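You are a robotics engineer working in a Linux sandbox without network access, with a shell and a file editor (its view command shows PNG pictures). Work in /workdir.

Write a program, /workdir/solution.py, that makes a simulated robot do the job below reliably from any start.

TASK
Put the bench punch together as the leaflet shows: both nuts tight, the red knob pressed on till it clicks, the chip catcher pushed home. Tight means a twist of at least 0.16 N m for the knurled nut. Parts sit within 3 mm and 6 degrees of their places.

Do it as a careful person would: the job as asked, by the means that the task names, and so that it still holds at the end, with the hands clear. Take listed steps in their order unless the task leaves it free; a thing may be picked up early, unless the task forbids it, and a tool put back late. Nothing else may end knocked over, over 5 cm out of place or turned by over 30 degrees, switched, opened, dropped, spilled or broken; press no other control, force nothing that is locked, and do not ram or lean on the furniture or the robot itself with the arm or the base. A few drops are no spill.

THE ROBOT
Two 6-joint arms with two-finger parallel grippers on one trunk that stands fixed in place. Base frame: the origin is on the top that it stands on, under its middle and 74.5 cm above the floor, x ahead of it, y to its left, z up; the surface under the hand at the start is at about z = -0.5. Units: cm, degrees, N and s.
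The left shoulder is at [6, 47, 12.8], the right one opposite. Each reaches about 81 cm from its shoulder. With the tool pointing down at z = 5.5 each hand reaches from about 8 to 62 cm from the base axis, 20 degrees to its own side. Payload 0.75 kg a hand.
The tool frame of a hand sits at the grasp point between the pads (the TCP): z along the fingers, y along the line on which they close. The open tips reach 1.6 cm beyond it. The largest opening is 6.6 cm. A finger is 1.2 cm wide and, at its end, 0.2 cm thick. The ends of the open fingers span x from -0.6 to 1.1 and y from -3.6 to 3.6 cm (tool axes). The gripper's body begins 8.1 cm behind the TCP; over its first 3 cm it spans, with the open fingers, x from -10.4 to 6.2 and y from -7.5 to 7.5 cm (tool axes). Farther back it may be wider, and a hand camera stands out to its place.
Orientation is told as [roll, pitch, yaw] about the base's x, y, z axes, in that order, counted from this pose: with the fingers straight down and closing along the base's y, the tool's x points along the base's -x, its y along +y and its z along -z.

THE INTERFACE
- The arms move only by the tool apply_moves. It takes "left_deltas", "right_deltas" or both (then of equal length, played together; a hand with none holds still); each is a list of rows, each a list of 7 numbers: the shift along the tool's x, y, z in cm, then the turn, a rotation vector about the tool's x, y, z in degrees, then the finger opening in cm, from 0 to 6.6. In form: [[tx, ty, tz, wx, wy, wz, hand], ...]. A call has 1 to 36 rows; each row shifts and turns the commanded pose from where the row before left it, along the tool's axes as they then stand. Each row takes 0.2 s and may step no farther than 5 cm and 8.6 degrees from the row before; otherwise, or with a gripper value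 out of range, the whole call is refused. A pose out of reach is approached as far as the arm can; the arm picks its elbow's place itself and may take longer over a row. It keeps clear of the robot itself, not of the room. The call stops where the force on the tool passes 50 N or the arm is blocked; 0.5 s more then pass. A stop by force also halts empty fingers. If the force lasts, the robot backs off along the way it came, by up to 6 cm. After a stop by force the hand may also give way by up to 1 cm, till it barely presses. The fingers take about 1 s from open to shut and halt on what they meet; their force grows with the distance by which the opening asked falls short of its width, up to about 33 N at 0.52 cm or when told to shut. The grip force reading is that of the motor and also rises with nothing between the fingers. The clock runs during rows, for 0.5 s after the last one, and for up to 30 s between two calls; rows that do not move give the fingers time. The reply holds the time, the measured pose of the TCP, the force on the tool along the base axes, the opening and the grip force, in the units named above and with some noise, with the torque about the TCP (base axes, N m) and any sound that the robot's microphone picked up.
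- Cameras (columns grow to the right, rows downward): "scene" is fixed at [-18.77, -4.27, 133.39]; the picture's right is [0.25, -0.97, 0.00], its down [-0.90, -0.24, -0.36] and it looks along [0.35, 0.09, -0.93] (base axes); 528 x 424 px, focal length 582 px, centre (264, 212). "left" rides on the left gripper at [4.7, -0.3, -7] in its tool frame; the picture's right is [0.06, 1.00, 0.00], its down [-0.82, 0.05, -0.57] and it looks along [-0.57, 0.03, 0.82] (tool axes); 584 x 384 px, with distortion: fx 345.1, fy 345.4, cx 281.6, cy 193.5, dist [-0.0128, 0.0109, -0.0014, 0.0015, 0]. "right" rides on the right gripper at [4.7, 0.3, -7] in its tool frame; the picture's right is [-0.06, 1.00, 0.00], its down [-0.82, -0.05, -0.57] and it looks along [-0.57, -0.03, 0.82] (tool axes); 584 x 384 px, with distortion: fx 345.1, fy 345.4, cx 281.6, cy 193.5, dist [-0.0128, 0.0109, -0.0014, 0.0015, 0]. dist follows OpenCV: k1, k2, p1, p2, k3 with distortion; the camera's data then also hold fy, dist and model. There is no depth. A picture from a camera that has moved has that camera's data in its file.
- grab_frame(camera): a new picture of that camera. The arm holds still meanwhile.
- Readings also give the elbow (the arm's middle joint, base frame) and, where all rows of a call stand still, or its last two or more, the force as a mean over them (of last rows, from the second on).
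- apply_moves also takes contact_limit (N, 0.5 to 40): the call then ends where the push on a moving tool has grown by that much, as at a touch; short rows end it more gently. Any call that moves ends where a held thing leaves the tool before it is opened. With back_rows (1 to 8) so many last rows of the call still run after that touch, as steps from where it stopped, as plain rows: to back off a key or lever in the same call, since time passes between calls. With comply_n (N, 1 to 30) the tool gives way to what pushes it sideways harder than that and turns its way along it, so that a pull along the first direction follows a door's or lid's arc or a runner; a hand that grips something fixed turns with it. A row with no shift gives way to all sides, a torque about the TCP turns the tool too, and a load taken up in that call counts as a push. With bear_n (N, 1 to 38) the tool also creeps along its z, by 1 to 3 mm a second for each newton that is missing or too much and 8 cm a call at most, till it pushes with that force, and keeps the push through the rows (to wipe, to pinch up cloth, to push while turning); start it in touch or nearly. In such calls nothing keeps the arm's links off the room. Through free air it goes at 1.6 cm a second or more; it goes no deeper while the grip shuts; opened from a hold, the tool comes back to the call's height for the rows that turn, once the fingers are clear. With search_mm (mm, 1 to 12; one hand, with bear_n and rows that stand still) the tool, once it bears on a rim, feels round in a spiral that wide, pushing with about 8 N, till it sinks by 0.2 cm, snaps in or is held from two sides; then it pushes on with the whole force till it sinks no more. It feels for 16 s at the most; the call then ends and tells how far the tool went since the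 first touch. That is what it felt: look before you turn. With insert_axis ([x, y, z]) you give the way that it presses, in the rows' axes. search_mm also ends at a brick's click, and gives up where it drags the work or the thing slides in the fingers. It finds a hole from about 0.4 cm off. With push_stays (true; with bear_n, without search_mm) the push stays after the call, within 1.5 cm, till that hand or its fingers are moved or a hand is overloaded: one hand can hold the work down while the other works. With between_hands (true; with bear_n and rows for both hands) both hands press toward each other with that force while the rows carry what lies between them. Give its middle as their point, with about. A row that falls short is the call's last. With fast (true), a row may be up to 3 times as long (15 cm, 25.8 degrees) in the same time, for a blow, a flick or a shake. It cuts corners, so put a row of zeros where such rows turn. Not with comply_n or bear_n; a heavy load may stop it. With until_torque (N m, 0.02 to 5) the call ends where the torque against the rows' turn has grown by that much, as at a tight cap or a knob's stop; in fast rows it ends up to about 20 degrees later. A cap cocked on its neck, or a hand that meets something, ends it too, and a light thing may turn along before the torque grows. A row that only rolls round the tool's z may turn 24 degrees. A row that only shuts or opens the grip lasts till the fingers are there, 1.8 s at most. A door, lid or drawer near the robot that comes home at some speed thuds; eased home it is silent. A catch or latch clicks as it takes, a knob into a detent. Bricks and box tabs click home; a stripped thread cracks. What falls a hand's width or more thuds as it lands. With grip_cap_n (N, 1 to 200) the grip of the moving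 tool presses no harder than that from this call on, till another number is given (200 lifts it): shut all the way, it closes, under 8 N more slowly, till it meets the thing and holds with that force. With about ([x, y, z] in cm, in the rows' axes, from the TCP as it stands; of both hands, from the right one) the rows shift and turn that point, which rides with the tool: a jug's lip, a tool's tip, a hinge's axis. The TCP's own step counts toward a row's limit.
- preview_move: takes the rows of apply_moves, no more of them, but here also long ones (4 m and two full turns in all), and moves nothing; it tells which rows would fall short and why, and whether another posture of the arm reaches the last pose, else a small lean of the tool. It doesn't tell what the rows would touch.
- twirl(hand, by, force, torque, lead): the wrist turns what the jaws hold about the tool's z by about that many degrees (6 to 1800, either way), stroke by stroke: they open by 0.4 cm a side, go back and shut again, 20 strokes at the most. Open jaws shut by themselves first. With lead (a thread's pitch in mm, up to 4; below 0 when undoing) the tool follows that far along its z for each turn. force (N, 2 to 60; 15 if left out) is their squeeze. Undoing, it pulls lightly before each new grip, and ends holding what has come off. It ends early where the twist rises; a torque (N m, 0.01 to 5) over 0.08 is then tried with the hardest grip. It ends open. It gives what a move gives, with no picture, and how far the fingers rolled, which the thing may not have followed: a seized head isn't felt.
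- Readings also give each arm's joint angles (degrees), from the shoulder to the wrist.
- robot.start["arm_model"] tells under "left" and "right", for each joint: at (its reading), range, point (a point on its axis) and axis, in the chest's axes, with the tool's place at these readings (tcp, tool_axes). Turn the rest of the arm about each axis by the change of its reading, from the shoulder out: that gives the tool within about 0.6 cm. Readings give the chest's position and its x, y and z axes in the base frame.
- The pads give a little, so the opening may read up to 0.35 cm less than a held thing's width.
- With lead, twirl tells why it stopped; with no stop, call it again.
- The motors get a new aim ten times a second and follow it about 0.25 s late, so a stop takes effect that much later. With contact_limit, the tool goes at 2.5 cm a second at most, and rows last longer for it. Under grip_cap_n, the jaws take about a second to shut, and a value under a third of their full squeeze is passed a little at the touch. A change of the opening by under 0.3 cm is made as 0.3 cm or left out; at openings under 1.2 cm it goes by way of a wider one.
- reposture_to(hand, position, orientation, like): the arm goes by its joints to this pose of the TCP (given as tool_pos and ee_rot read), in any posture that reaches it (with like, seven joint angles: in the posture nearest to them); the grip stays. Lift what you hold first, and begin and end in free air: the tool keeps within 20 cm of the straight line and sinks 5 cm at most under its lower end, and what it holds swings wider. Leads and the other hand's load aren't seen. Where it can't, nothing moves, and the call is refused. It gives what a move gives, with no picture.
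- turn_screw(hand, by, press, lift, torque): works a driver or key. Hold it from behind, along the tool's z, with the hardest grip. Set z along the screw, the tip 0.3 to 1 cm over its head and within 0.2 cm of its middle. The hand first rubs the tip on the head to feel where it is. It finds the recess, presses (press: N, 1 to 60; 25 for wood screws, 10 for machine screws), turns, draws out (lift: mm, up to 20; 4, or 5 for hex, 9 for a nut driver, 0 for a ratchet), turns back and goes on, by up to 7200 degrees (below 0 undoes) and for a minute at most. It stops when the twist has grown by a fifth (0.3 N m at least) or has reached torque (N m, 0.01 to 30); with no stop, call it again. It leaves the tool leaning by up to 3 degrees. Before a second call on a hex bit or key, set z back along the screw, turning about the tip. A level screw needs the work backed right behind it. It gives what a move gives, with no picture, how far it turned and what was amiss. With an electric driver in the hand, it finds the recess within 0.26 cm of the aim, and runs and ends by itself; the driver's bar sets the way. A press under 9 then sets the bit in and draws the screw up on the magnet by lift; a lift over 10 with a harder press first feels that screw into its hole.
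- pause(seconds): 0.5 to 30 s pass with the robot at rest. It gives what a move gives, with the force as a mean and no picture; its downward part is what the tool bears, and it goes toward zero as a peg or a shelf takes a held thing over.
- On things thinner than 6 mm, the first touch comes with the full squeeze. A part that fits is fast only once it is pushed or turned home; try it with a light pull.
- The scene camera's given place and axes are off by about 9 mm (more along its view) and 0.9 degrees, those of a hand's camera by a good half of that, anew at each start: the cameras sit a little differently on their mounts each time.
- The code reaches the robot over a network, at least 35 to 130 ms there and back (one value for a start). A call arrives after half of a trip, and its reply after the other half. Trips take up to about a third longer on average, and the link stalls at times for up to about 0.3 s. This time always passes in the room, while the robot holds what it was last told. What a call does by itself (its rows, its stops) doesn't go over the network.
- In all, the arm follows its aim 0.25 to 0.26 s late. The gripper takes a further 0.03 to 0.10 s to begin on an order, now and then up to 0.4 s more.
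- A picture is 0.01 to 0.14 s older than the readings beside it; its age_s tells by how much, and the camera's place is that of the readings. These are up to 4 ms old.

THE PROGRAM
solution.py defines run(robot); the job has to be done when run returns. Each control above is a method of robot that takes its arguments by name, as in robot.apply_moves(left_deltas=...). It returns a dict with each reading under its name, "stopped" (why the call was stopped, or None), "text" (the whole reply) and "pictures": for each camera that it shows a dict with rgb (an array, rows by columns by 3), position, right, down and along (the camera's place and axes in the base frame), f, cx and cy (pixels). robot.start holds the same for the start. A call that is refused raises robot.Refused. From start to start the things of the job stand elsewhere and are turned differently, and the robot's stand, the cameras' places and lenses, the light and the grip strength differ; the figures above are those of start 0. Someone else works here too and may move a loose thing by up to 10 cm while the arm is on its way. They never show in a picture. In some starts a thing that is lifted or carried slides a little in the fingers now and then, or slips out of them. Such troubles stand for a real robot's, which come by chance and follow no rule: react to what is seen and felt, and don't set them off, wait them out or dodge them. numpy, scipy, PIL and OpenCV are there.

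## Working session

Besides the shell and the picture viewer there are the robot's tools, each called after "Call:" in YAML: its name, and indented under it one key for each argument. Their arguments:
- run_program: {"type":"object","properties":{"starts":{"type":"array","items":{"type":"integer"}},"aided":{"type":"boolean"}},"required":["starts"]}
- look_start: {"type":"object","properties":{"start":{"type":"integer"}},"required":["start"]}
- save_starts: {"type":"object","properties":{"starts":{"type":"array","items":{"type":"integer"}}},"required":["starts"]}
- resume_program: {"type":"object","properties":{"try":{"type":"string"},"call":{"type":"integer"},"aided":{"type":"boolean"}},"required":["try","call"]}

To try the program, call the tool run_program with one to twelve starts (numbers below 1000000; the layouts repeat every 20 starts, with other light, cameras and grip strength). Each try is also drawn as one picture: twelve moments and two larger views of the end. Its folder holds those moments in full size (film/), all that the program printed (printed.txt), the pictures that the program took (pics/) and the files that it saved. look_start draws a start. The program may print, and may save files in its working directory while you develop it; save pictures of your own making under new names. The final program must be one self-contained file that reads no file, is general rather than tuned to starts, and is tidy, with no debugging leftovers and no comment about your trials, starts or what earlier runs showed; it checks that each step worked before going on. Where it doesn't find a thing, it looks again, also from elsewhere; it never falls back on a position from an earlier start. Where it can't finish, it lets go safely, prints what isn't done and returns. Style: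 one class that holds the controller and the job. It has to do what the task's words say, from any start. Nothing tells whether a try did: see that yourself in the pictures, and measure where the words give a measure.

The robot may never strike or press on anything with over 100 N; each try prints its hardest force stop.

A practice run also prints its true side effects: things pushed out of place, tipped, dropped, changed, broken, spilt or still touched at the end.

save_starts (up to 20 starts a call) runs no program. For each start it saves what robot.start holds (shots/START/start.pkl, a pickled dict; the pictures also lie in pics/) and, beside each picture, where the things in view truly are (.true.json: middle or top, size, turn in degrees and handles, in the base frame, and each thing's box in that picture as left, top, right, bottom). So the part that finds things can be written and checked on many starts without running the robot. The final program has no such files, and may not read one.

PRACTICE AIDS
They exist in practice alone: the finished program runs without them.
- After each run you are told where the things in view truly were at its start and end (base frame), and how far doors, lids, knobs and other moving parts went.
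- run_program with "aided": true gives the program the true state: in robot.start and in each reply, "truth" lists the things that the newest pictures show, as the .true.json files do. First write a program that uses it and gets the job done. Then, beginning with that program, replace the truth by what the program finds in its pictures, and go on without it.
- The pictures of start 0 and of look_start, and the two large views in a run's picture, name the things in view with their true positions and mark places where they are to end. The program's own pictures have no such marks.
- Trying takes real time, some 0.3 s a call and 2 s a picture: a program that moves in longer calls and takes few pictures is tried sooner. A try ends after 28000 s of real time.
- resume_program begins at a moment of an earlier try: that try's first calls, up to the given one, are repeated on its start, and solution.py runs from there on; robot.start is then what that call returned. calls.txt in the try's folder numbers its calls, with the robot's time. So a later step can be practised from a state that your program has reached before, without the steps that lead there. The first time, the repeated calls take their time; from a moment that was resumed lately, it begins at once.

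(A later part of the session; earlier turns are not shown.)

```bash
cd /workdir && ls && wc -l src/*.py && diff -r src tmp/src_056
```

```text
__pycache__
build.py
dev
mont.py
pics
runs
shots
solution.py
src
start0
tmp
    83 src/a_math.py
   245 src/b_edges.py
   104 src/c_arm.py
   135 src/d_parts.py
   282 src/f_move.py
   474 src/g_see.py
   255 src/h_hand.py
   436 src/i_job.py
  2014 total
diff -r src/h_hand.py tmp/src_056/h_hand.py
245,246d244
<             if self.has_entered(part.kind, part.pose, step):
<                 raise RuntimeError("the %s is not loose, but on its way in" % part.kind)
diff -r src/i_job.py tmp/src_056/i_job.py
34c34
<         depth, hover = {"bush": 0.25, "spring": 0.2, "pin": 0.45, "nut": 0.2}.get(kind, 0.4), 3.6 if kind == "pin" else 1.8
---
>         depth, hover = {"spring": (0.2, 1.8), "nut": (0.2, 1.8), "pin": (0.45, 3.6)}.get(kind, (0.4, 1.8))
50,52c50,51
<             turned, risen = angle_between(taken[:3, 2], hand.grip[:3, 2]), apply(inv(taken) - inv(hand.grip), PADS)[2]
<             if attempt and (risen > 0.55 or (turned > 8 and self.cramp(hand, tool, EZ) > 4)):
<                 raise RuntimeError("the %s has shifted too far in the fingers" % kind)
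---
>             if attempt and angle_between(taken[:3, 2], hand.grip[:3, 2]) > 8 and self.cramp(hand, tool, EZ) > 4:
>                 raise RuntimeError("the %s has turned too far in the fingers" % kind)
340,346d338
<     def still_holds(self, hand):
<         """Whether a hand holds anything; a part that has left the fingers counts as lost."""
<         if hand.held and hand.width < hand.girth / 3:
<             self.lose(hand.held, self.tool(hand)[:3, 3])
<             hand.held, hand.bound_for = None, []
<         return hand.held is not None
< 
348,351c340
<         """Get both hands empty and clear: a part that has entered stays, any other is laid on the table.
< 
<         The fingertips may touch the table then, so room for them is asked only a little above it.
<         """
---
>         """Get both hands empty and clear: a part that has entered stays, any other is laid on the table."""
354c343,346
<             if part is self.base or (self.still_holds(hand) and self.has_entered(part.kind, self.tool(hand) @ hand.grip, step)):
---
>             if part and hand.width < hand.girth / 3:
>                 hand.held = None
>                 self.lose(part, self.tool(hand)[:3, 3])
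>             elif part and (part is self.base or self.has_entered(part.kind, self.tool(hand) @ hand.grip, step)):
358c350
<             if self.still_holds(hand):
---
>             if hand.held:
360,361c352
<                 places = [shift(EZ) @ place for place in self.free_places(part)]
<                 self.put_down(hand, shift(-EZ) @ self.best_turned(hand, places, LIFT))
---
>                 self.put_down(hand, self.best_turned(hand, self.free_places(part), LIFT))
364c355
<         """After a mishap, make sure of the base, of the step's parts, which may be in place already, and of bare springs."""
---
>         """After a mishap, make sure of the base, of a part that may have slid or fallen into place, and of bare springs."""
367,369d357
<         for loose in self.lying(step.kind):
<             if not (part or self.caught_part(step)):
<                 self.inspect(loose)
404,405c392,393
<         """Leave both hands empty and clear of the work; a part that can't be carried off is lowered where it is."""
<         for attempt in range(TRIES):
---
>         """Leave both hands empty and clear of the work."""
>         for _ in range(TRIES):
407,411d394
<                 for hand in self.hands:
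<                     if hand.held and attempt > 2:
<                         drop = apply(self.tool(hand), TIPS)[2] - self.table
<                         self.glide(hand, shift(0, 0, -drop) @ self.tool(hand), 0.3, touching=True, contact_limit=8)
<                         self.let_go(hand)
```

```bash
cd /workdir && cat src/i_job.py
```

```text
    # ------------------------------------------------------------------------ fitting parts

    def gauge(self, hand, seat):
        """Look at the held part and the base together; returns the part's place as this arm finds it here."""
        view = self.look(hand)
        self.check_grip(hand, view)
        view.load = self.load_of(hand)
        return self.track_base([view]) @ seat

    def gaps(self, hand, place):
        """Where the spots that have to fit are, seen from where they belong."""
        spots = mating_spots(hand.held.kind)
        return apply(inv(place) @ self.tool(hand) @ hand.grip, spots) - spots

    def height(self, hand, place):
        return self.gaps(hand, place)[:, 2].max()

    def lower(self, hand, place, height, pace=0.08):
        """Take the held part straight down to a height over its place, or until something stops it."""
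        drop = self.gaps(hand, place)[:, 2].mean() - height
        self.glide(hand, shift(-drop * place[:3, 2]) @ self.tool(hand), pace, touching=True)
        log("  down", height, self.gaps(hand, place))  #dbg

    def feel_round(self, hand):
        """Have the robot feel round for the hole. That leaves its aim unknown, until a stop at a touch resets it."""
        if self.send(hand, [hand.aim] * 3, True, bear_n=4, search_mm=4, insert_axis=(-self.tool(hand)[2, :3]).tolist()):
            aims = [self.reach(hand, shift(0, 0, -0.1 * row) @ forward(hand.chain, hand.aim)) for row in range(1, 21)]
            self.send(hand, aims, True, contact_limit=0.5)

    def mate(self, hand, seat, entry):
        """Offer the held part up to its hole or post, a little differently each time, until it sinks in."""
        kind, misses, taken = hand.held.kind, [], hand.grip
        depth, hover = {"bush": 0.25, "spring": 0.2, "pin": 0.45, "nut": 0.2}.get(kind, 0.4), 3.6 if kind == "pin" else 1.8

        def sunk():
            return np.clip(np.median(misses or entry), entry, entry + 0.25) - self.height(hand, place)

        def astray():
            return norm(self.gaps(hand, place)[:, :2], axis=1).max()

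        self.carry(hand, self.base.pose @ seat @ shift(0, 0, entry + hover))
        place = self.gauge(hand, seat)
        if kind == "pin":
            self.sneak(hand, place @ shift(0, 0, entry + 2.4) @ inv(hand.grip), 0.6 * EZ)
            self.lower(hand, place, entry + 1.2)
        for attempt in range(6 if kind == "spring" else 12):
            aside = turn(EZ, 137 * attempt)[:3, 0] * 0.04 * np.sqrt(attempt)
            tool = place @ shift(aside + (entry + 0.4) * EZ) @ inv(hand.grip)
            turned, risen = angle_between(taken[:3, 2], hand.grip[:3, 2]), apply(inv(taken) - inv(hand.grip), PADS)[2]
            if attempt and (risen > 0.55 or (turned > 8 and self.cramp(hand, tool, EZ) > 4)):
                raise RuntimeError("the %s has shifted too far in the fingers" % kind)
            self.sneak(hand, tool, (0.6 if kind == "pin" else 1.0) * EZ)
            log("  hover", attempt, self.gaps(hand, place) - entry * EZ)  #dbg
            self.lower(hand, place, entry - 0.8)
            if kind != "spring" and 0 < sunk() < depth + 0.1 and astray() < 0.35:
                self.lower(hand, place, entry - 1.2, 0.2)
            on_rim = sunk() > -0.4 and astray() < 0.7 and (sunk() < 0.7 * depth or astray() > 0.35)
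            if attempt % 2 and kind in ROUND and on_rim:
                misses.append(self.height(hand, place))
                self.feel_round(hand)
            place = self.gauge(hand, seat)
            log("  seen", self.gaps(hand, place) - entry * EZ, dbg.truth(self, kind))  #dbg
            if sunk() > depth and astray() < (0.35 if kind == "spring" else 0.6):
                return place
            misses.append(self.height(hand, place))
            self.glide(hand, shift(0, 0, 0.9) @ self.tool(hand), 0.3)
        raise RuntimeError("the %s would not go in" % kind)

    def slide_down(self, hand, seat, place):
        """Take a part that has entered down to its place, wiggling it over the posts' shoulders and wherever it binds.

        If one end has caught, the part is set level again. A pin binds only if it is held crookedly.
        """
        kind, shoulder, setbacks, bound = hand.held.kind, SHOULDER_Z - seat[2, 3], 0, False
        while (height := self.height(hand, place)) > SEATED + 0.03 * setbacks:
            if setbacks > (2 if kind == "pin" else 8) or height + seat[2, 3] > POST_Z:
                raise RuntimeError("the %s sticks" % kind)
            above, askew = kind in FLAT and height > shoulder - 0.3, np.ptp(self.gaps(hand, place)[:, 2]) > 0.6
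            goal = min(height, shoulder) if askew and above else height - 0.3 if askew else max(height - 1.3, -0.35)
            wiggle = 0.8 * (above or askew or bound)
            self.glide(hand, place @ shift(0, 0, goal) @ inv(hand.grip), 0.04 if wiggle else 0.2,
                       wiggle=wiggle, touching=True)
            log("  slide", goal, self.gaps(hand, place))  #dbg
            if wiggle or self.height(hand, place) > max(SEATED, height - 0.5):
                place = self.gauge(hand, seat)
                log("  bound?", self.gaps(hand, place), dbg.truth(self, hand.held.kind))  #dbg
            bound = self.height(hand, place) > height - 0.4
            setbacks += bound

    def tighten(self, hand, twist):
        """Turn on by small steps; True once the nut stands the given twist."""
        self.bear(hand, -8 * EZ)
        for _ in range(9):
            self.roll(hand, hand.aim[5] + 0.8, 1)
            log("  twist", -self.tool(hand)[:3, 2] @ self.reply[hand.name + "_moment"], hand.aim[5], hand.read[5])  #dbg
            if -self.tool(hand)[:3, 2] @ self.reply[hand.name + "_moment"] > twist + WRIST_FRICTION:
                return True
        return False

    def screw_down(self, hand, place):
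        """Turn the nut down stroke by stroke until it stands well over the twist asked for, as far as the pads allow."""
        twist = 2.2 * TIGHT
        for _ in range(15):
            pose = self.tool(hand) @ hand.grip
            self.bear(hand, -5 * EZ)
            stuck = not self.roll(hand, 160, 9, until_torque=0.12)
            tight = stuck and self.tighten(hand, twist)
            self.bear(hand, 0 * EZ)
            hand.grip = inv(self.tool(hand)) @ pose
            self.check_grip(hand, self.look(hand))
            log("  stroke", self.gaps(hand, place), dbg.truth(self, "nut"))  #dbg
            if tight and self.height(hand, place) < 0.45:
                return
            twist = max(twist - 0.3 * TIGHT * stuck, 1.3 * TIGHT)
            self.wind_back(hand, hand.held)
        raise RuntimeError("the nut did not come tight")

    def wind_back(self, hand, nut):
        """Open, turn the wrist back well clear of the bar, and take the nut anew with the wrist's axis along the post."""
        self.release(hand, 1.6)
        if apply(self.tool(hand), TIPS)[2] < self.table + SHOULDER_Z + 0.7:
            self.glide(hand, shift(0, 0, 1.5) @ self.tool(hand), 0.3)
        self.roll(hand, -168, 23)
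        for tolerance in (0.18, 0.22, 0.26):
            tool = self.tool(hand)
            pads = apply(tool, PADS * [0.1, 1, 1])
            error = pads - apply(nut.pose, 0.9 * EZ)
            log("  back", error, angle_between(tool[:3, 2], -EZ))  #dbg
            if norm([*error * [1, 1, 0.6], 0.12 * angle_between(tool[:3, 2], -EZ)]) < tolerance:
                break
            self.sneak(hand, shift(-error) @ about(pads, swing(tool[:3, 2], -EZ)) @ tool, 0.6 * EZ)
        self.clasp(hand, nut)

    def draw_near(self):
        """Shift and turn the base a little, by its fence, if no arm reaches over a post with its fingers straight down."""
        def spare(pose):
            wrists = apply(pose, mating_spots("bar") + (POST_Z + 3.8 + self.hands[0].chain.hand) * EZ)
            return np.max([hand.chain.upper + hand.chain.fore - norm(wrists - hand.chain.shoulder, axis=1)
                           for hand in self.hands], axis=0).min()

        def cost(pose):
            moved = inv(self.home) @ pose
            return (norm(moved[:2, 3]) / 4) ** 3 + abs(heading(moved[:, 0]) / 26) ** 3 + max(0, 3.2 - spare(pose)) ** 2 / 8

        base, feet = self.base, self.base.shape.points[::6]
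        for _ in range(4):
            if spare(base.pose) > 1.8:
                return
            goals = sorted((base.pose @ shift(x, y, 0) @ turn(EZ, yaw)
                            for x, y, yaw in lattice(span(3, 0.5), span(3, 0.5), span(20, 2))), key=cost)
            goal = min(goals[:150], key=lambda pose: cost(pose) - min(self.room_at(apply(pose, feet), [base]).min(), 0.7))
            if any(self.set_aside(part) for part in self.lying(*ROUND)
                   if distance_to(base.shape, apply(inv(goal) @ part.pose, part.shape.points)).min() < 1.2):
                continue
            grips = [(grip, base.pose @ inv(grip.pose)) for grip in self.grips_for(base)]
            hand = self.grasp(base, *self.handiest(base, grips, (goal - base.pose)[:3, 3]))
            log("draw", spare(goal), to_twist(inv(self.home) @ goal), hand.name)  #dbg
            for _ in range(2):
                rest = (goal - self.tool(hand) @ hand.grip)[:3, 3] * [1, 1, 0]
                self.glide(hand, goal @ inv(hand.grip), 0.12, touching=True, force=2 * rest / max(norm(rest), 1))
            self.bear(hand, 0 * EZ)
            self.let_go(hand)
            self.track_base(self.survey(hand, [base.pose[:2, 3]]), 4)
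            log("drawn", spare(base.pose), to_twist(inv(self.home) @ base.pose))  #dbg

    def touch(self, thing, hand, points):
        """Set the shut fingertips down on one of some points of a thing, as near its middle as is handy."""
        options = [(Record(hand=hand, width=0, fitting=(point[0] / 5.5) ** 2),
                    shift(spot + 0.6 * EZ) @ self.stance(hand, spot, *angles) @ shift(-TIPS))
                   for point, spot in zip(points, apply(thing.pose, points))
                   for angles in itertools.product(range(0, 36, 7), span(24, 12), span(150, 30))]
        _, tool = self.handiest(None, options, 0.5 * EZ)
        hand.tried.append(self.reach(hand, tool))
        self.set_opening(hand, 0)
        self.travel(hand, self.reach(hand, tool @ shift(0, 0, -3)))
        self.sneak(hand, tool, -tool[:3, 2])
        self.glide(hand, shift(0, 0, -1) @ tool, 0.15, touching=True)
        return hand

    def lift_off(self, hand):
        self.bear(hand, 0 * EZ)
        self.glide(hand, shift(0, 0, 0.6) @ self.tool(hand) @ shift(0, 0, -3), 0.3)

    def press_knob(self, knob):
        """Press on the knob, harder and harder, until it clicks."""
        hand = self.nearer_hand(middle_of(knob))
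        self.park(self.other(hand))
        self.touch(knob, hand, [knob.shape.high[2] * EZ])
        for force in (10, 18, 24, 28, 32, 36, 40):
            if self.clicked() or not self.bear(hand, -force * EZ):
                break
        self.lift_off(hand)
        if not self.clicked():
            raise RuntimeError("the knob did not click")

    def clicked(self):
        return "snap" in self.heard or "click" in self.heard

    def drive(self, hand, pose, way, most):
        """Take the held part one way to a pose in short steps; where it sticks, push ever harder, up to most N.

        The other hand bears on the base and pushes against it. Near the pose the push grows only once more, unless it
        is firm already, and it ends where the base gives way.
        """
        tool, helper = pose @ inv(hand.grip), self.other(hand)
        force, braced, short = 0, self.tool(helper), (tool - self.tool(hand))[:3, 3] @ way
        while short > 0.3 and force <= most and norm(apply(self.tool(helper) - braced, TIPS)) < 1:
            joints = self.reach(hand, shift(-max(short - 0.9, 0) * way) @ tool)
            self.lean(hand, self.aim_beyond(hand, joints, force * way),
                      brace=self.aim_beyond(helper, self.joints(helper), -HOLD_DOWN * EZ - min(2 + force, 20) * way))
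            before, short = short, (tool - self.tool(hand))[:3, 3] @ way
            log("  drive", force, short, (self.tool(hand) - tool)[:3, 3] + short * way, np.array(self.reply[hand.name + "_wrist_force"]), apply(self.tool(helper) - braced, TIPS) @ self.base.pose[:3, :3], np.array(self.reply[helper.name + "_wrist_force"]))  #dbg
            if short < 1.2:
                most = min(most, force + 3 * (norm(self.reply[hand.name + "_wrist_force"]) < 38))
            force += 3 * (short > before - 0.3)
        if force:
            self.lean(hand, self.aim_beyond(hand, self.joints(hand), 0 * way),
                      brace=self.aim_beyond(helper, self.joints(helper), -0.7 * HOLD_DOWN * EZ))

    def slide_in(self, hand, step, entered):
        """Push the catcher into its tight slot as far as this grip allows, while the other hand holds the base down.

        It comes with its far end dipped, so that this end keeps to the slot's floor.
        """
        dipped = shift(step.entry) @ about(hand.held.shape.high[1] * EY, turn(EX, -5))
        if not entered:
            self.carry(hand, self.base.pose @ step.seat @ shift(0, -0.8, 1.5) @ dipped)
        place = self.gauge(hand, step.seat)
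        way = place[:3, 1]
        short = next((share for share in (0, 0.5)
                      if self.cramp(hand, place @ shift(share * step.short) @ inv(hand.grip), -way) < 2.5), 1)
        goal = place @ shift(short * step.short if short else 0.7 * EY)
        hand.bound_for = [self.reach(hand, goal @ inv(hand.grip))]
        helper = self.touch(self.base, self.other(hand), [(x, 3.85, DECK_Z) for x in span(10.5, 3.5)])
        log("  helper", short, apply(inv(self.base.pose) @ self.tool(helper), TIPS))  #dbg
        for attempt in range(4 if self.bear(helper, -0.5 * HOLD_DOWN * EZ) else 0):
            if attempt or not entered:
                self.sneak(hand, place @ shift(0, -0.5, 0.7) @ dipped @ inv(hand.grip), 0.7 * EZ)
                for ahead, up in ((0.9, 0.6), (1.1, 0.5), (1.2, -0.4 - 0.1 * attempt)):
                    self.glide(hand, place @ shift(0, ahead, up) @ dipped @ inv(hand.grip), 0.15, touching=True)
                self.drive(hand, place @ shift(0, 2.4, -0.6) @ dipped, way, 3)
            if self.gaps(hand, place)[0, 1] > step.entry[1] + 0.8:
                self.drive(hand, goal, way, 27)
            log("  slid", to_twist(inv(place) @ self.tool(hand) @ hand.grip), self.look(hand) and dbg.truth(self, "catcher"))  #dbg
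            if self.gaps(hand, place)[0, 1] > step.entry[1] + 2.6:
                return self.lift_off(helper)
            self.drive(hand, place @ shift(step.entry - 0.8 * EY), -way, 21)
            if self.has_entered("catcher", self.tool(hand) @ hand.grip, step):
                break
            self.glide(hand, shift(0, 0, 2) @ self.tool(hand), 0.3, touching=True)
            place = self.gauge(hand, step.seat)
        self.lift_off(helper)
        raise RuntimeError("the catcher would not go in")

    # ------------------------------------------------------------------------ the job

    def has_entered(self, kind, pose, step):
        """Whether a part at a pose is caught on the posts or in the slot that lead to a step's place."""
        local, way = inv(self.base.pose @ step.seat) @ pose, unit(step.entry)
        depth = norm(step.entry) - (apply(local, mating_spots(kind)) @ way).max()
        return (kind == step.kind and local[2, 2] > 0.97 and CAUGHT_AT.get(kind, np.inf) < depth < norm(step.entry) + 1.2
                and norm(np.cross(local[:3, 3], way)) < (0.7 if kind in ROUND else 2.0))

    def confirm(self, part, step):
        """Look whether a part that was let go sits at its place; if not, note where it is on the way there."""
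        hand, views = self.nearer_hand(middle_of(part)), []
        for _ in range(3):
            views += self.close_view(hand, part, views)
            if len(views) > 1:
                place = self.track_base(views, 3) @ step.seat
                found = self.trace(part, place, step.entry, views)
                off = norm(apply(found.pose - place, part.shape.middle))
                log("confirm", part.kind, found.share, found.merit, off, to_twist(inv(place) @ found.pose), dbg.truth(self, part.kind))  #dbg
                if found.share > 0.45 and off < 0.3 and angle_between(found.pose[:3, 2], place[:3, 2]) < 6:
                    part.pose = self.base.pose @ step.seat
                    return True
        if len(views) > 1 and found.merit > 4:
            part.pose, part.step = found.pose, None
        else:
            self.lose(part, middle_of(part))
        return False

    def trace(self, part, place, entry, views):
        """The best fit of a part at its place or anywhere along the way there."""
        offsets = np.outer(np.linspace(-0.2, 1.1, 60), entry)[:, None] + lattice(span(0.3, 0.15), span(0.3, 0.15))
        play = 0.2 if part.kind == "catcher" else 5
        poses = [place @ turn(EX, roll) @ turn(EY, pitch) for roll, pitch, _ in lattice(span(play, play), span(play, play))]
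        guesses = [pose for _, pose in self.match(part.shape, views, poses, offsets.reshape(-1, 3) @ place[:3, :3].T, 3)[:4]]
        seated, *others = [self.fit(part, views, pose, [0.2] * 3 + [play, play, 2 if part.kind in FLAT else 0.01])
                           for pose in [place] + guesses]
        log("  trace", *["%.0f:%.1f" % (fit.merit, norm(apply(fit.pose - place, part.shape.middle))) for fit in [seated] + others])  #dbg
        return max([seated] + others, key=lambda fit: 1.25 * fit.merit + 2 if fit is seated else fit.merit)

    def insert(self, step, entered):
        """Bring a part to a step's place and let it go there; one that has already entered is taken as it sits."""
        goal = self.base.pose @ shift(step.short) @ step.seat
        if entered:
            self.park(*self.hands)
            options = [(grip, tool) for grip in self.grips_for(entered)
                       for tool in entered.pose @ SYMMETRIES[step.kind] @ inv(grip.pose)]
            hand = self.grasp(entered, *self.handiest(entered, options, (self.base.pose @ step.seat - entered.pose)[:3, 3]))
            turned = min(goal @ SYMMETRIES[step.kind], key=lambda pose: norm(pose - self.tool(hand) @ hand.grip))
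        else:
            hand, self.heard = self.fetch(step), ""
            turned = self.best_turned(hand, [goal], self.way_out(step))
        part, hand.grip = hand.held, hand.grip @ inv(turned) @ goal
        if step.kind == "catcher":
            self.slide_in(hand, step, entered)
        else:
            place = self.gauge(hand, step.seat) if entered else self.mate(hand, step.seat, norm(step.entry))
            if step.kind == "nut":
                self.screw_down(hand, place)
            else:
                self.slide_down(hand, step.seat, place)
        self.let_go(hand)
        return part

    def caught_part(self, step):
        return next((part for part in self.lying(step.kind) if self.has_entered(part.kind, part.pose, step)), None)

    def do_step(self, step):
        part = self.caught_part(step)
        if step.kind in ("bush", "guide") and not part:
            self.draw_near()
        if not part or step.kind != "knob":
            part = self.insert(step, part)
        if step.kind == "knob":
            self.press_knob(part)
        if not self.confirm(part, step):
            raise RuntimeError("the %s does not sit right" % step.kind)
        self.tick_off(step, part)

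    def tick_off(self, step, part):
        part.step = step.number
        for hand in self.hands:
            hand.tried = []
        log("DONE", step.number, step.kind)  #dbg

    def still_holds(self, hand):
        """Whether a hand holds anything; a part that has left the fingers counts as lost."""
        if hand.held and hand.width < hand.girth / 3:
            self.lose(hand.held, self.tool(hand)[:3, 3])
            hand.held, hand.bound_for = None, []
        return hand.held is not None

    def free_hands(self, step):
        """Get both hands empty and clear: a part that has entered stays, any other is laid on the table.

        The fingertips may touch the table then, so room for them is asked only a little above it.
        """
        for hand in self.hands:
            part = hand.held
            if part is self.base or (self.still_holds(hand) and self.has_entered(part.kind, self.tool(hand) @ hand.grip, step)):
                self.let_go(hand)
            if self.clearances(hand, [self.joints(hand)], hand.width, self.load_of(hand)).min() < 1:
                self.glide(hand, shift(LIFT) @ self.tool(hand), 0.4)
            if self.still_holds(hand):
                hand.girth = hand.girth if self.has_hold(hand) else hand.width + 0.1
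                places = [shift(EZ) @ place for place in self.free_places(part)]
                self.put_down(hand, shift(-EZ) @ self.best_turned(hand, places, LIFT))

    def take_stock(self, step):
        """After a mishap, make sure of the base, of the step's parts, which may be in place already, and of bare springs."""
        part = self.caught_part(step)
        self.track_base(self.survey(self.nearer_hand(self.base.pose[:3, 3]), [self.base.pose[:2, 3]]), 12)
        for loose in self.lying(step.kind):
            if not (part or self.caught_part(step)):
                self.inspect(loose)
        place, part = self.base.pose @ step.seat, part or self.caught_part(step)
        spot = self.last_seen.get(step.kind, place[:3, 3] * (self.missing(step.kind) > 0))
        if not part and norm((spot - place[:3, 3])[:2]) < 3 + norm(step.entry[:2]):
            part = make_thing(step.kind, merit=2 * SURE) if step.kind in ROUND else self.all_of(step.kind)[0]
            self.forget(part)
            self.things.append(part)
            part.pose = place @ shift(step.entry)
        if part and self.confirm(part, step) and step.kind not in ("nut", "knob"):
            self.tick_off(step, part)
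        for spring in self.fitted():
            if spring.kind == "spring" and spring.step + len(PAIR) in [due.number for due in self.open_steps()]:
                self.confirm(spring, STEPS[spring.step])

    def open_steps(self):
        return [step for step in STEPS if all(thing.step != step.number for thing in self.things)]

    def work(self):
        """Take the leaflet's steps in order; a step that goes wrong is begun anew, a few times."""
        failures, mishap = [0] * len(STEPS), None
        while self.open_steps() and max(failures) < TRIES:
            step = mishap or self.open_steps()[0]
            try:
                if mishap:
                    self.free_hands(step)
                    self.take_stock(step)
                else:
                    self.do_step(step)
                mishap = None
            except self.troubles as trouble:
                log("TROUBLE", step.number, trouble if type(trouble) is RuntimeError else dbg.trace())  #dbg
                mishap, self.cause = step, trouble
                failures[step.number] += 1

    def wind_up(self):
        """Leave both hands empty and clear of the work; a part that can't be carried off is lowered where it is."""
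        for attempt in range(TRIES):
            try:
                for hand in self.hands:
                    if hand.held and attempt > 2:
                        drop = apply(self.tool(hand), TIPS)[2] - self.table
                        self.glide(hand, shift(0, 0, -drop) @ self.tool(hand), 0.3, touching=True, contact_limit=8)
                        self.let_go(hand)
                if self.open_steps():
                    self.free_hands(self.open_steps()[0])
                self.park(*self.hands)
                return
            except self.troubles as trouble:
                log("WIND UP", dbg.trace())  #dbg
                self.cause = self.cause or trouble

    def assemble(self):
        try:
            self.learn_bench()
            self.home = self.base.pose
            self.work()
        except self.troubles as trouble:
            log("GAVE UP", dbg.trace())  #dbg
            self.cause = trouble
        self.wind_up()
        if self.open_steps():
            print("Stopped, as %s. Not fitted: %s." % (self.cause, ", ".join(step.kind for step in self.open_steps())))
        else:
            print("The bench punch is together.")


def run(robot):
    PunchAssembler(robot).assemble()
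```

```bash
cd /workdir && cat src/h_hand.py
```

```text
    # ------------------------------------------------------------------------ planning grips

    def grips_for(self, part):
        """The ways in which either hand can hold a part, with what it costs to move it and to fit it so.

        A nut is best held along its axis, and a pin so that its head does not hide its shank from the camera. The
        catcher is best held leaning back, which leaves room for the other hand, and with the camera facing the slot.
        """
        for hand, (point, width, spins, slant) in itertools.product(self.hands, HOLDS[part.kind]):
            lens, usual = inv(hand.mount)[:3, 3], point == HOLDS[part.kind][0][0]
            spheres = gripper_spheres(width + LEEWAY, lens)
            handling = (REGRIP / 2 + 0.6 * (not usual) + 2 * (part.kind in ROUND and width != HOLDS[part.kind][0][1])
                        + norm(hand.chain.shoulder - part.pose[:3, 3]) / 200)
            pitches = sorted({*span(slant, 10), *span(7.5 * (part.kind == "nut" and usual), 2.5)})
            for spin, pitch in itertools.product(spins, pitches):
                twirls = part.kind == "nut" and usual and abs(pitch) <= 10
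                fitting = twirls * (pitch / 2) ** 2 if usual and (twirls or part.kind != "nut") else np.inf
                pose = shift(PADS * [not twirls, 1, 1]) @ turn(EY, 180 + pitch) @ spin @ inv(shift(point))
                if (distance_to(part.shape, apply(inv(pose), spheres[:, :3])) - spheres[:, 3]).min() > 0.2:
                    fitting += (part.kind == "catcher") * ((0.5 - pose[2, 1]) ** 2 * 25 + 1.5 * (pose[0, 1] > 0))
                    fitting += (part.kind == "pin") * 1.5 * (angle_between(pose[:3, 2], lens - PADS) < 15)
                    yield Record(hand=hand, pose=pose, width=width, handling=handling, fitting=fitting)

    def posture_cost(self, hand, tool):
        joints = self.solve(hand, tool) if tool[2, 2] < -0.58 else None
        if joints is None:
            return np.inf
        return (0.1 + (angle_between(tool[:3, 2], -EZ) / 40) ** 2 + 3 * tool[2, 1] ** 2 + 0.3 * (joints[5] / 170) ** 2
                + sum(np.abs(joints - old).max() < 12 for old in hand.tried))

    def hold_cost(self, part, grip, tool, away):
        """How cramped it is to hold a part with the tool at a pose and to shift it by away; infinite if impossible."""
        hand = grip.hand
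        path = [self.solve(hand, pose) for pose in (tool, tool @ shift(0, 0, -1.5), tool @ shift(0, 0, -3),
                                                    shift(away / 2) @ tool, shift(away) @ tool)]
        if any(joints is None for joints in path):
            return np.inf
        room = self.clearances(hand, path[:1], grip.width, ignore=[part])[0]
        if room.min() > 0:
            room = np.minimum(room, self.clearances(hand, path, grip.width + LEEWAY, ignore=[part]).min(0))
        wanted = 0.4 + 0.07 * (1.5 - gripper_spheres(grip.width, inv(hand.mount)[:3, 3])[:, 2])
        margin = min((room[:len(wanted)] / wanted).min(), room[len(wanted):].min() / 2, 1)
        stretch = max(0, 55 - min(joints[2] for joints in path)) / 20
        if margin < 0 or self.fouls_stand(hand, path[0], grip.width + LEEWAY):
            return np.inf
        return 4 * (1 - margin) ** 2 + stretch ** 2 + 20 * max(0, stretch - 1)

    def cramp(self, hand, tool, away):
        return self.hold_cost(hand.held, Record(hand=hand, width=hand.girth), tool, away)

    def handiest(self, part, options, away):
        """Of some ways (grip, tool pose) to hold a part, the one with the easiest posture and the most room."""
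        best = (np.inf, None)
        for cost, grip, tool in sorted(((grip.fitting + self.posture_cost(grip.hand, tool), grip, tool)
                                        for grip, tool in options), key=lambda option: option[0]):
            if cost < best[0]:
                best = min(best, (cost + self.hold_cost(part, grip, tool, away), (grip, tool)), key=lambda option: option[0])
        if best[1] is None:
            raise RuntimeError("there is no room for the hand")
        return best[1]

    def best_turned(self, hand, poses, away):
        """Of some poses for the held part, turned in any way that leaves it looking the same, the handiest."""
        grip = Record(hand=hand, width=hand.girth, fitting=0)
        tools = [tool for pose in poses for tool in pose @ SYMMETRIES[hand.held.kind] @ inv(hand.grip)]
        return self.handiest(hand.held, [(grip, tool) for tool in tools], away)[1] @ hand.grip

    def free_places(self, part, ignore=()):
        """Poses on bare spots of the table where a part can be set down, to be taken anew or by the other hand.

        A pin may topple off its tip, so it is stood up only to get it out of the hand.
        """
        grid = lattice(np.arange(9, 44, 2), span(34, 2), [self.table])
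        attitudes = [turn(EZ, yaw) @ turn(EY, 90 * (part.kind in ROUND)) for yaw in range(0, 360, 30)]
        if part.kind in ROUND:
            attitudes += [turn(EY, 180)] + [np.eye(4)] * (part.kind != "pin" or part.pose is None)
        for attitude in attitudes:
            rest = resting(part.shape, attitude)
            points = apply(rest, part.shape.points)
            points = points[np.unique(np.round(points[:, :2] / 1.2), axis=0, return_index=True)[1]]
            room = self.room_at((grid[:, None] + points).reshape(-1, 3), ignore).reshape(len(grid), -1).min(1)
            for y in (-22, -6, 6, 22):
                worth = np.minimum(room, 5) - 0.3 * norm(grid[:, :2] - [15, y], axis=1) - 100 * (room < 1.6)
                yield shift(grid[worth.argmax()]) @ rest

    def way_out(self, step):
        """From the deepest place to which a part has to be led back to where it is first offered up."""
        return self.base.pose[:3, :3] @ (step.entry * [1, 1.1, 1] - step.short) + 1.8 * EZ

    def plan(self, part, step):
        """The first move of the easiest series that takes a part to its step's place or, with no step, to a bare spot.

        Poses of the part and grips are the nodes of a graph. Its links are first priced by posture alone, and are
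        checked for room only when they lie on the best way.
        """
        self.park(*self.hands)
        grips, links = list(self.grips_for(part)), {}
        poses = [part.pose, *self.free_places(part, [part] if step else [])]
        if step:
            poses.append(self.base.pose @ shift(step.short) @ step.seat)
        for (i, pose), (j, grip) in itertools.product(enumerate(poses), enumerate(grips, len(poses))):
            final = bool(step) and pose is poses[-1]
            extra, away = (grip.fitting, self.way_out(step)) if final else (grip.handling, LIFT)
            options = [Record(cost=extra + self.posture_cost(grip.hand, tool), tool=tool, grip=grip, away=away, final=final,
                              checked=False) for tool in pose @ SYMMETRIES[part.kind] @ inv(grip.pose) if tool[2, 2] < -0.58]
            if options:
                links[i, j] = sorted(options, key=lambda option: option.cost)
        costs = np.full((len(poses) + len(grips),) * 2, np.inf)
        for link, options in links.items():
            costs[link] = options[0].cost
        while True:
            totals, before = dijkstra(costs, directed=False, indices=0, return_predecessors=True)
            nodes = [len(poses) - 1 if step else 1 + totals[1:len(poses)].argmin()]
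            if np.isinf(totals[nodes[0]]):
                return None
            while nodes[0]:
                nodes.insert(0, before[nodes[0]])
            way = [(min(pair), max(pair)) for pair in zip(nodes, nodes[1:])]
            link = next((link for link in way[-1:] + way if not links[link][0].checked), None)
            if link is None:
                take, put = links[way[0]][0], links[way[1]][0]
                log("plan", part.kind, totals[nodes[-1]] - REGRIP / 2, *["%s%d:%.1f" % (links[l][0].grip.hand.name[0], angle_between(links[l][0].tool[:3, 2], -EZ), links[l][0].cost) for l in way], put.tool[:2, 3])  #dbg
                return Record(cost=totals[nodes[-1]], grip=take.grip, tool=take.tool,
                              goal=put.tool @ put.grip.pose, final=put.final)
            option = links[link][0]
            option.cost, option.checked = option.cost + self.hold_cost(part, option.grip, option.tool, option.away), True
            links[link].sort(key=lambda option: option.cost)
            costs[link] = links[link][0].cost

    # ------------------------------------------------------------------------ handling

    def grasp(self, part, grip, tool):
        hand = grip.hand
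        hand.tried.append(self.reach(hand, tool))
        hand.girth, hand.opening = grip.width, grip.width + LEEWAY
        self.park(self.other(hand))
        self.travel(hand, self.reach(hand, tool @ shift(0, 0, -3)))
        found = self.fit(part, [self.look(hand)], part.pose, [0.2, 0.2, 0.02, 0.2, 0.2, 0.1 if part.kind in ROUND else 1],
                         (10, 6, 4, 2, 2), tool @ shift(PADS))
        log("  before grip", found.share, found.count, to_twist(inv(tool) @ found.pose @ inv(part.pose) @ tool))  #dbg
        if found.share < 0.3:
            raise RuntimeError("the %s is no longer where it was seen" % part.kind)
        tool = found.pose @ inv(part.pose) @ tool
        part.pose = tool @ grip.pose
        self.sneak(hand, tool, -1.5 * tool[:3, 2])
        self.clasp(hand, part)
        hand.grip[1, 3] = grip.pose[1, 3]
        return hand

    def clasp(self, hand, part):
        self.set_opening(hand, 0)
        log("  gripped", part.kind, hand.width, hand.girth)  #dbg
        hand.held, hand.grip, part.pose = part, inv(self.tool(hand)) @ part.pose, None
        if not self.has_hold(hand):
            self.let_go(hand)
            raise RuntimeError("the fingers missed the %s" % part.kind)

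    def pick(self, part, move):
        hand = self.grasp(part, move.grip, move.tool)
        self.glide(hand, shift(LIFT) @ self.tool(hand), 0.4)
        self.check_grip(hand, self.look(hand))

    def has_hold(self, hand):
        return -0.5 < hand.width - hand.girth < 0.2

    def check_grip(self, hand, view):
        """See how the part sits between the fingers. A spring's coils look too much alike for that."""
        part, tool = hand.held, inv(self.camera(view)) @ hand.mount
        if not self.has_hold(hand):
            raise RuntimeError("the %s has slipped" % part.kind)
        if part.kind == "spring":
            return
        poses = [tool @ about(PADS, turn(EY, pitch)) @ hand.grip for pitch in span(24, 4)]
        offsets = lattice(span(0.8, 0.08), span(0.16, 0.08), span(0.9, 0.1)) @ tool[:3, :3].T
        guesses = [tool @ hand.grip] + [pose for _, pose in self.match(part.shape, [view], poses, offsets, 3, 150)[:2]]
        stayed, *slid = [self.fit(part, [view], guess, [0.2, 0.1, 0.1, 1.5, 5, 1], (10, 6, 4, 2, 2), tool @ shift(PADS))
                         for guess in guesses]
        doubt = 0.18 if part.kind == "catcher" else 0.05
        found = max(slid + [stayed], key=lambda fit: fit.share * (fit.count > 0.7 * stayed.count) + doubt * (
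            (fit is stayed) - norm(to_twist(inv(stayed.pose) @ fit.pose) * np.repeat([1, 0.05], 3))))
        log("  in hand", part.kind, found.share, found.count, found is stayed, to_twist(inv(tool @ shift(PADS)) @ found.pose @ inv(hand.grip) @ shift(PADS)))  #dbg
        if found.share > 0.3:
            hand.grip = inv(tool) @ found.pose

    def release(self, hand, leeway):
        part, hand.held, hand.bound_for = hand.held, None, []
        part.pose = self.tool(hand) @ hand.grip
        self.set_opening(hand, hand.girth + leeway)

    def let_go(self, hand):
        self.release(hand, LEEWAY)
        self.glide(hand, self.tool(hand) @ shift(0, 0, -3), 0.5)

    def carry(self, hand, pose):
        self.travel(hand, self.reach(hand, pose @ inv(hand.grip)))

    def put_down(self, hand, pose):
        self.carry(hand, shift(0, 0, 2.5) @ pose)
        self.check_grip(hand, self.look(hand))
        self.glide(hand, shift(0, 0, 0.6) @ pose @ inv(hand.grip), 0.4)
        self.glide(hand, shift(0, 0, -0.15) @ pose @ inv(hand.grip), 0.1, touching=True)
        self.let_go(hand)

    def set_aside(self, part):
        move = self.inspect(part) and self.plan(part, None)
        if move:
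            self.pick(part, move)
            self.put_down(move.grip.hand, move.goal)
            self.inspect(part)
        return bool(move)

    def draw_out(self, part):
        """Draw a part away from what hems it in and toward the robot, with the shut fingertips on top of it."""
        points, around = apply(part.pose, part.shape.points), lattice(span(4, 0.5), span(4, 0.5))
        top = points[points[:, 2] > points[:, 2].max() - 0.15].mean(0)
        walls = around[self.room_at(around + [*top[:2], points[:, 2].min() + 0.5], [part]) < 0]
        way, hand = -3 * unit(unit(walls).sum(0) + unit(top * [1, 1, 0])), self.nearer_hand(top)
        self.touch(part, hand, [apply(inv(part.pose), top)])
        self.glide(hand, shift(way) @ self.tool(hand), 0.15, touching=True, force=-3 * EZ)
        log("drawn out", part.kind, way, dbg.truth(self, part.kind))  #dbg
        part.pose = shift(0.7 * way) @ part.pose
        self.lift_off(hand)

    def make_room(self, part):
        """Free a part that no grip can get at: set a neighbour aside, or else draw the part out."""
        def gap(other):
            return distance_to(other.shape, apply(inv(other.pose) @ part.pose, part.shape.points)).min()

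        neighbours = sorted((other for other in self.lying(*ROUND, *FLAT) if other is not part and gap(other) < 3), key=gap)
        if not any(self.set_aside(other) for other in neighbours):
            self.draw_out(part)

    def fetch(self, step):
        """Get a part into a hand that can fit it, setting it down and taking it anew if need be."""
        part = None
        for _ in range(10):
            if part is None:
                self.search(step.kind)
                part = min(self.lying(step.kind), key=lambda loose: (
                    norm(middle_of(loose) - self.base.pose[:3, 3]) / 10 - loose.pose[2, 2] + 5 * (loose.merit <= SURE)))
            if not self.inspect(part):
                part = None
                continue
            if self.has_entered(part.kind, part.pose, step):
                raise RuntimeError("the %s is not loose, but on its way in" % part.kind)
            move = self.plan(part, step)
            if move is None:
                self.make_room(part)
                continue
            self.pick(part, move)
            if move.final:
                return move.grip.hand
            self.put_down(move.grip.hand, move.goal)
        raise RuntimeError("no way was found to hold the %s" % step.kind)
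```

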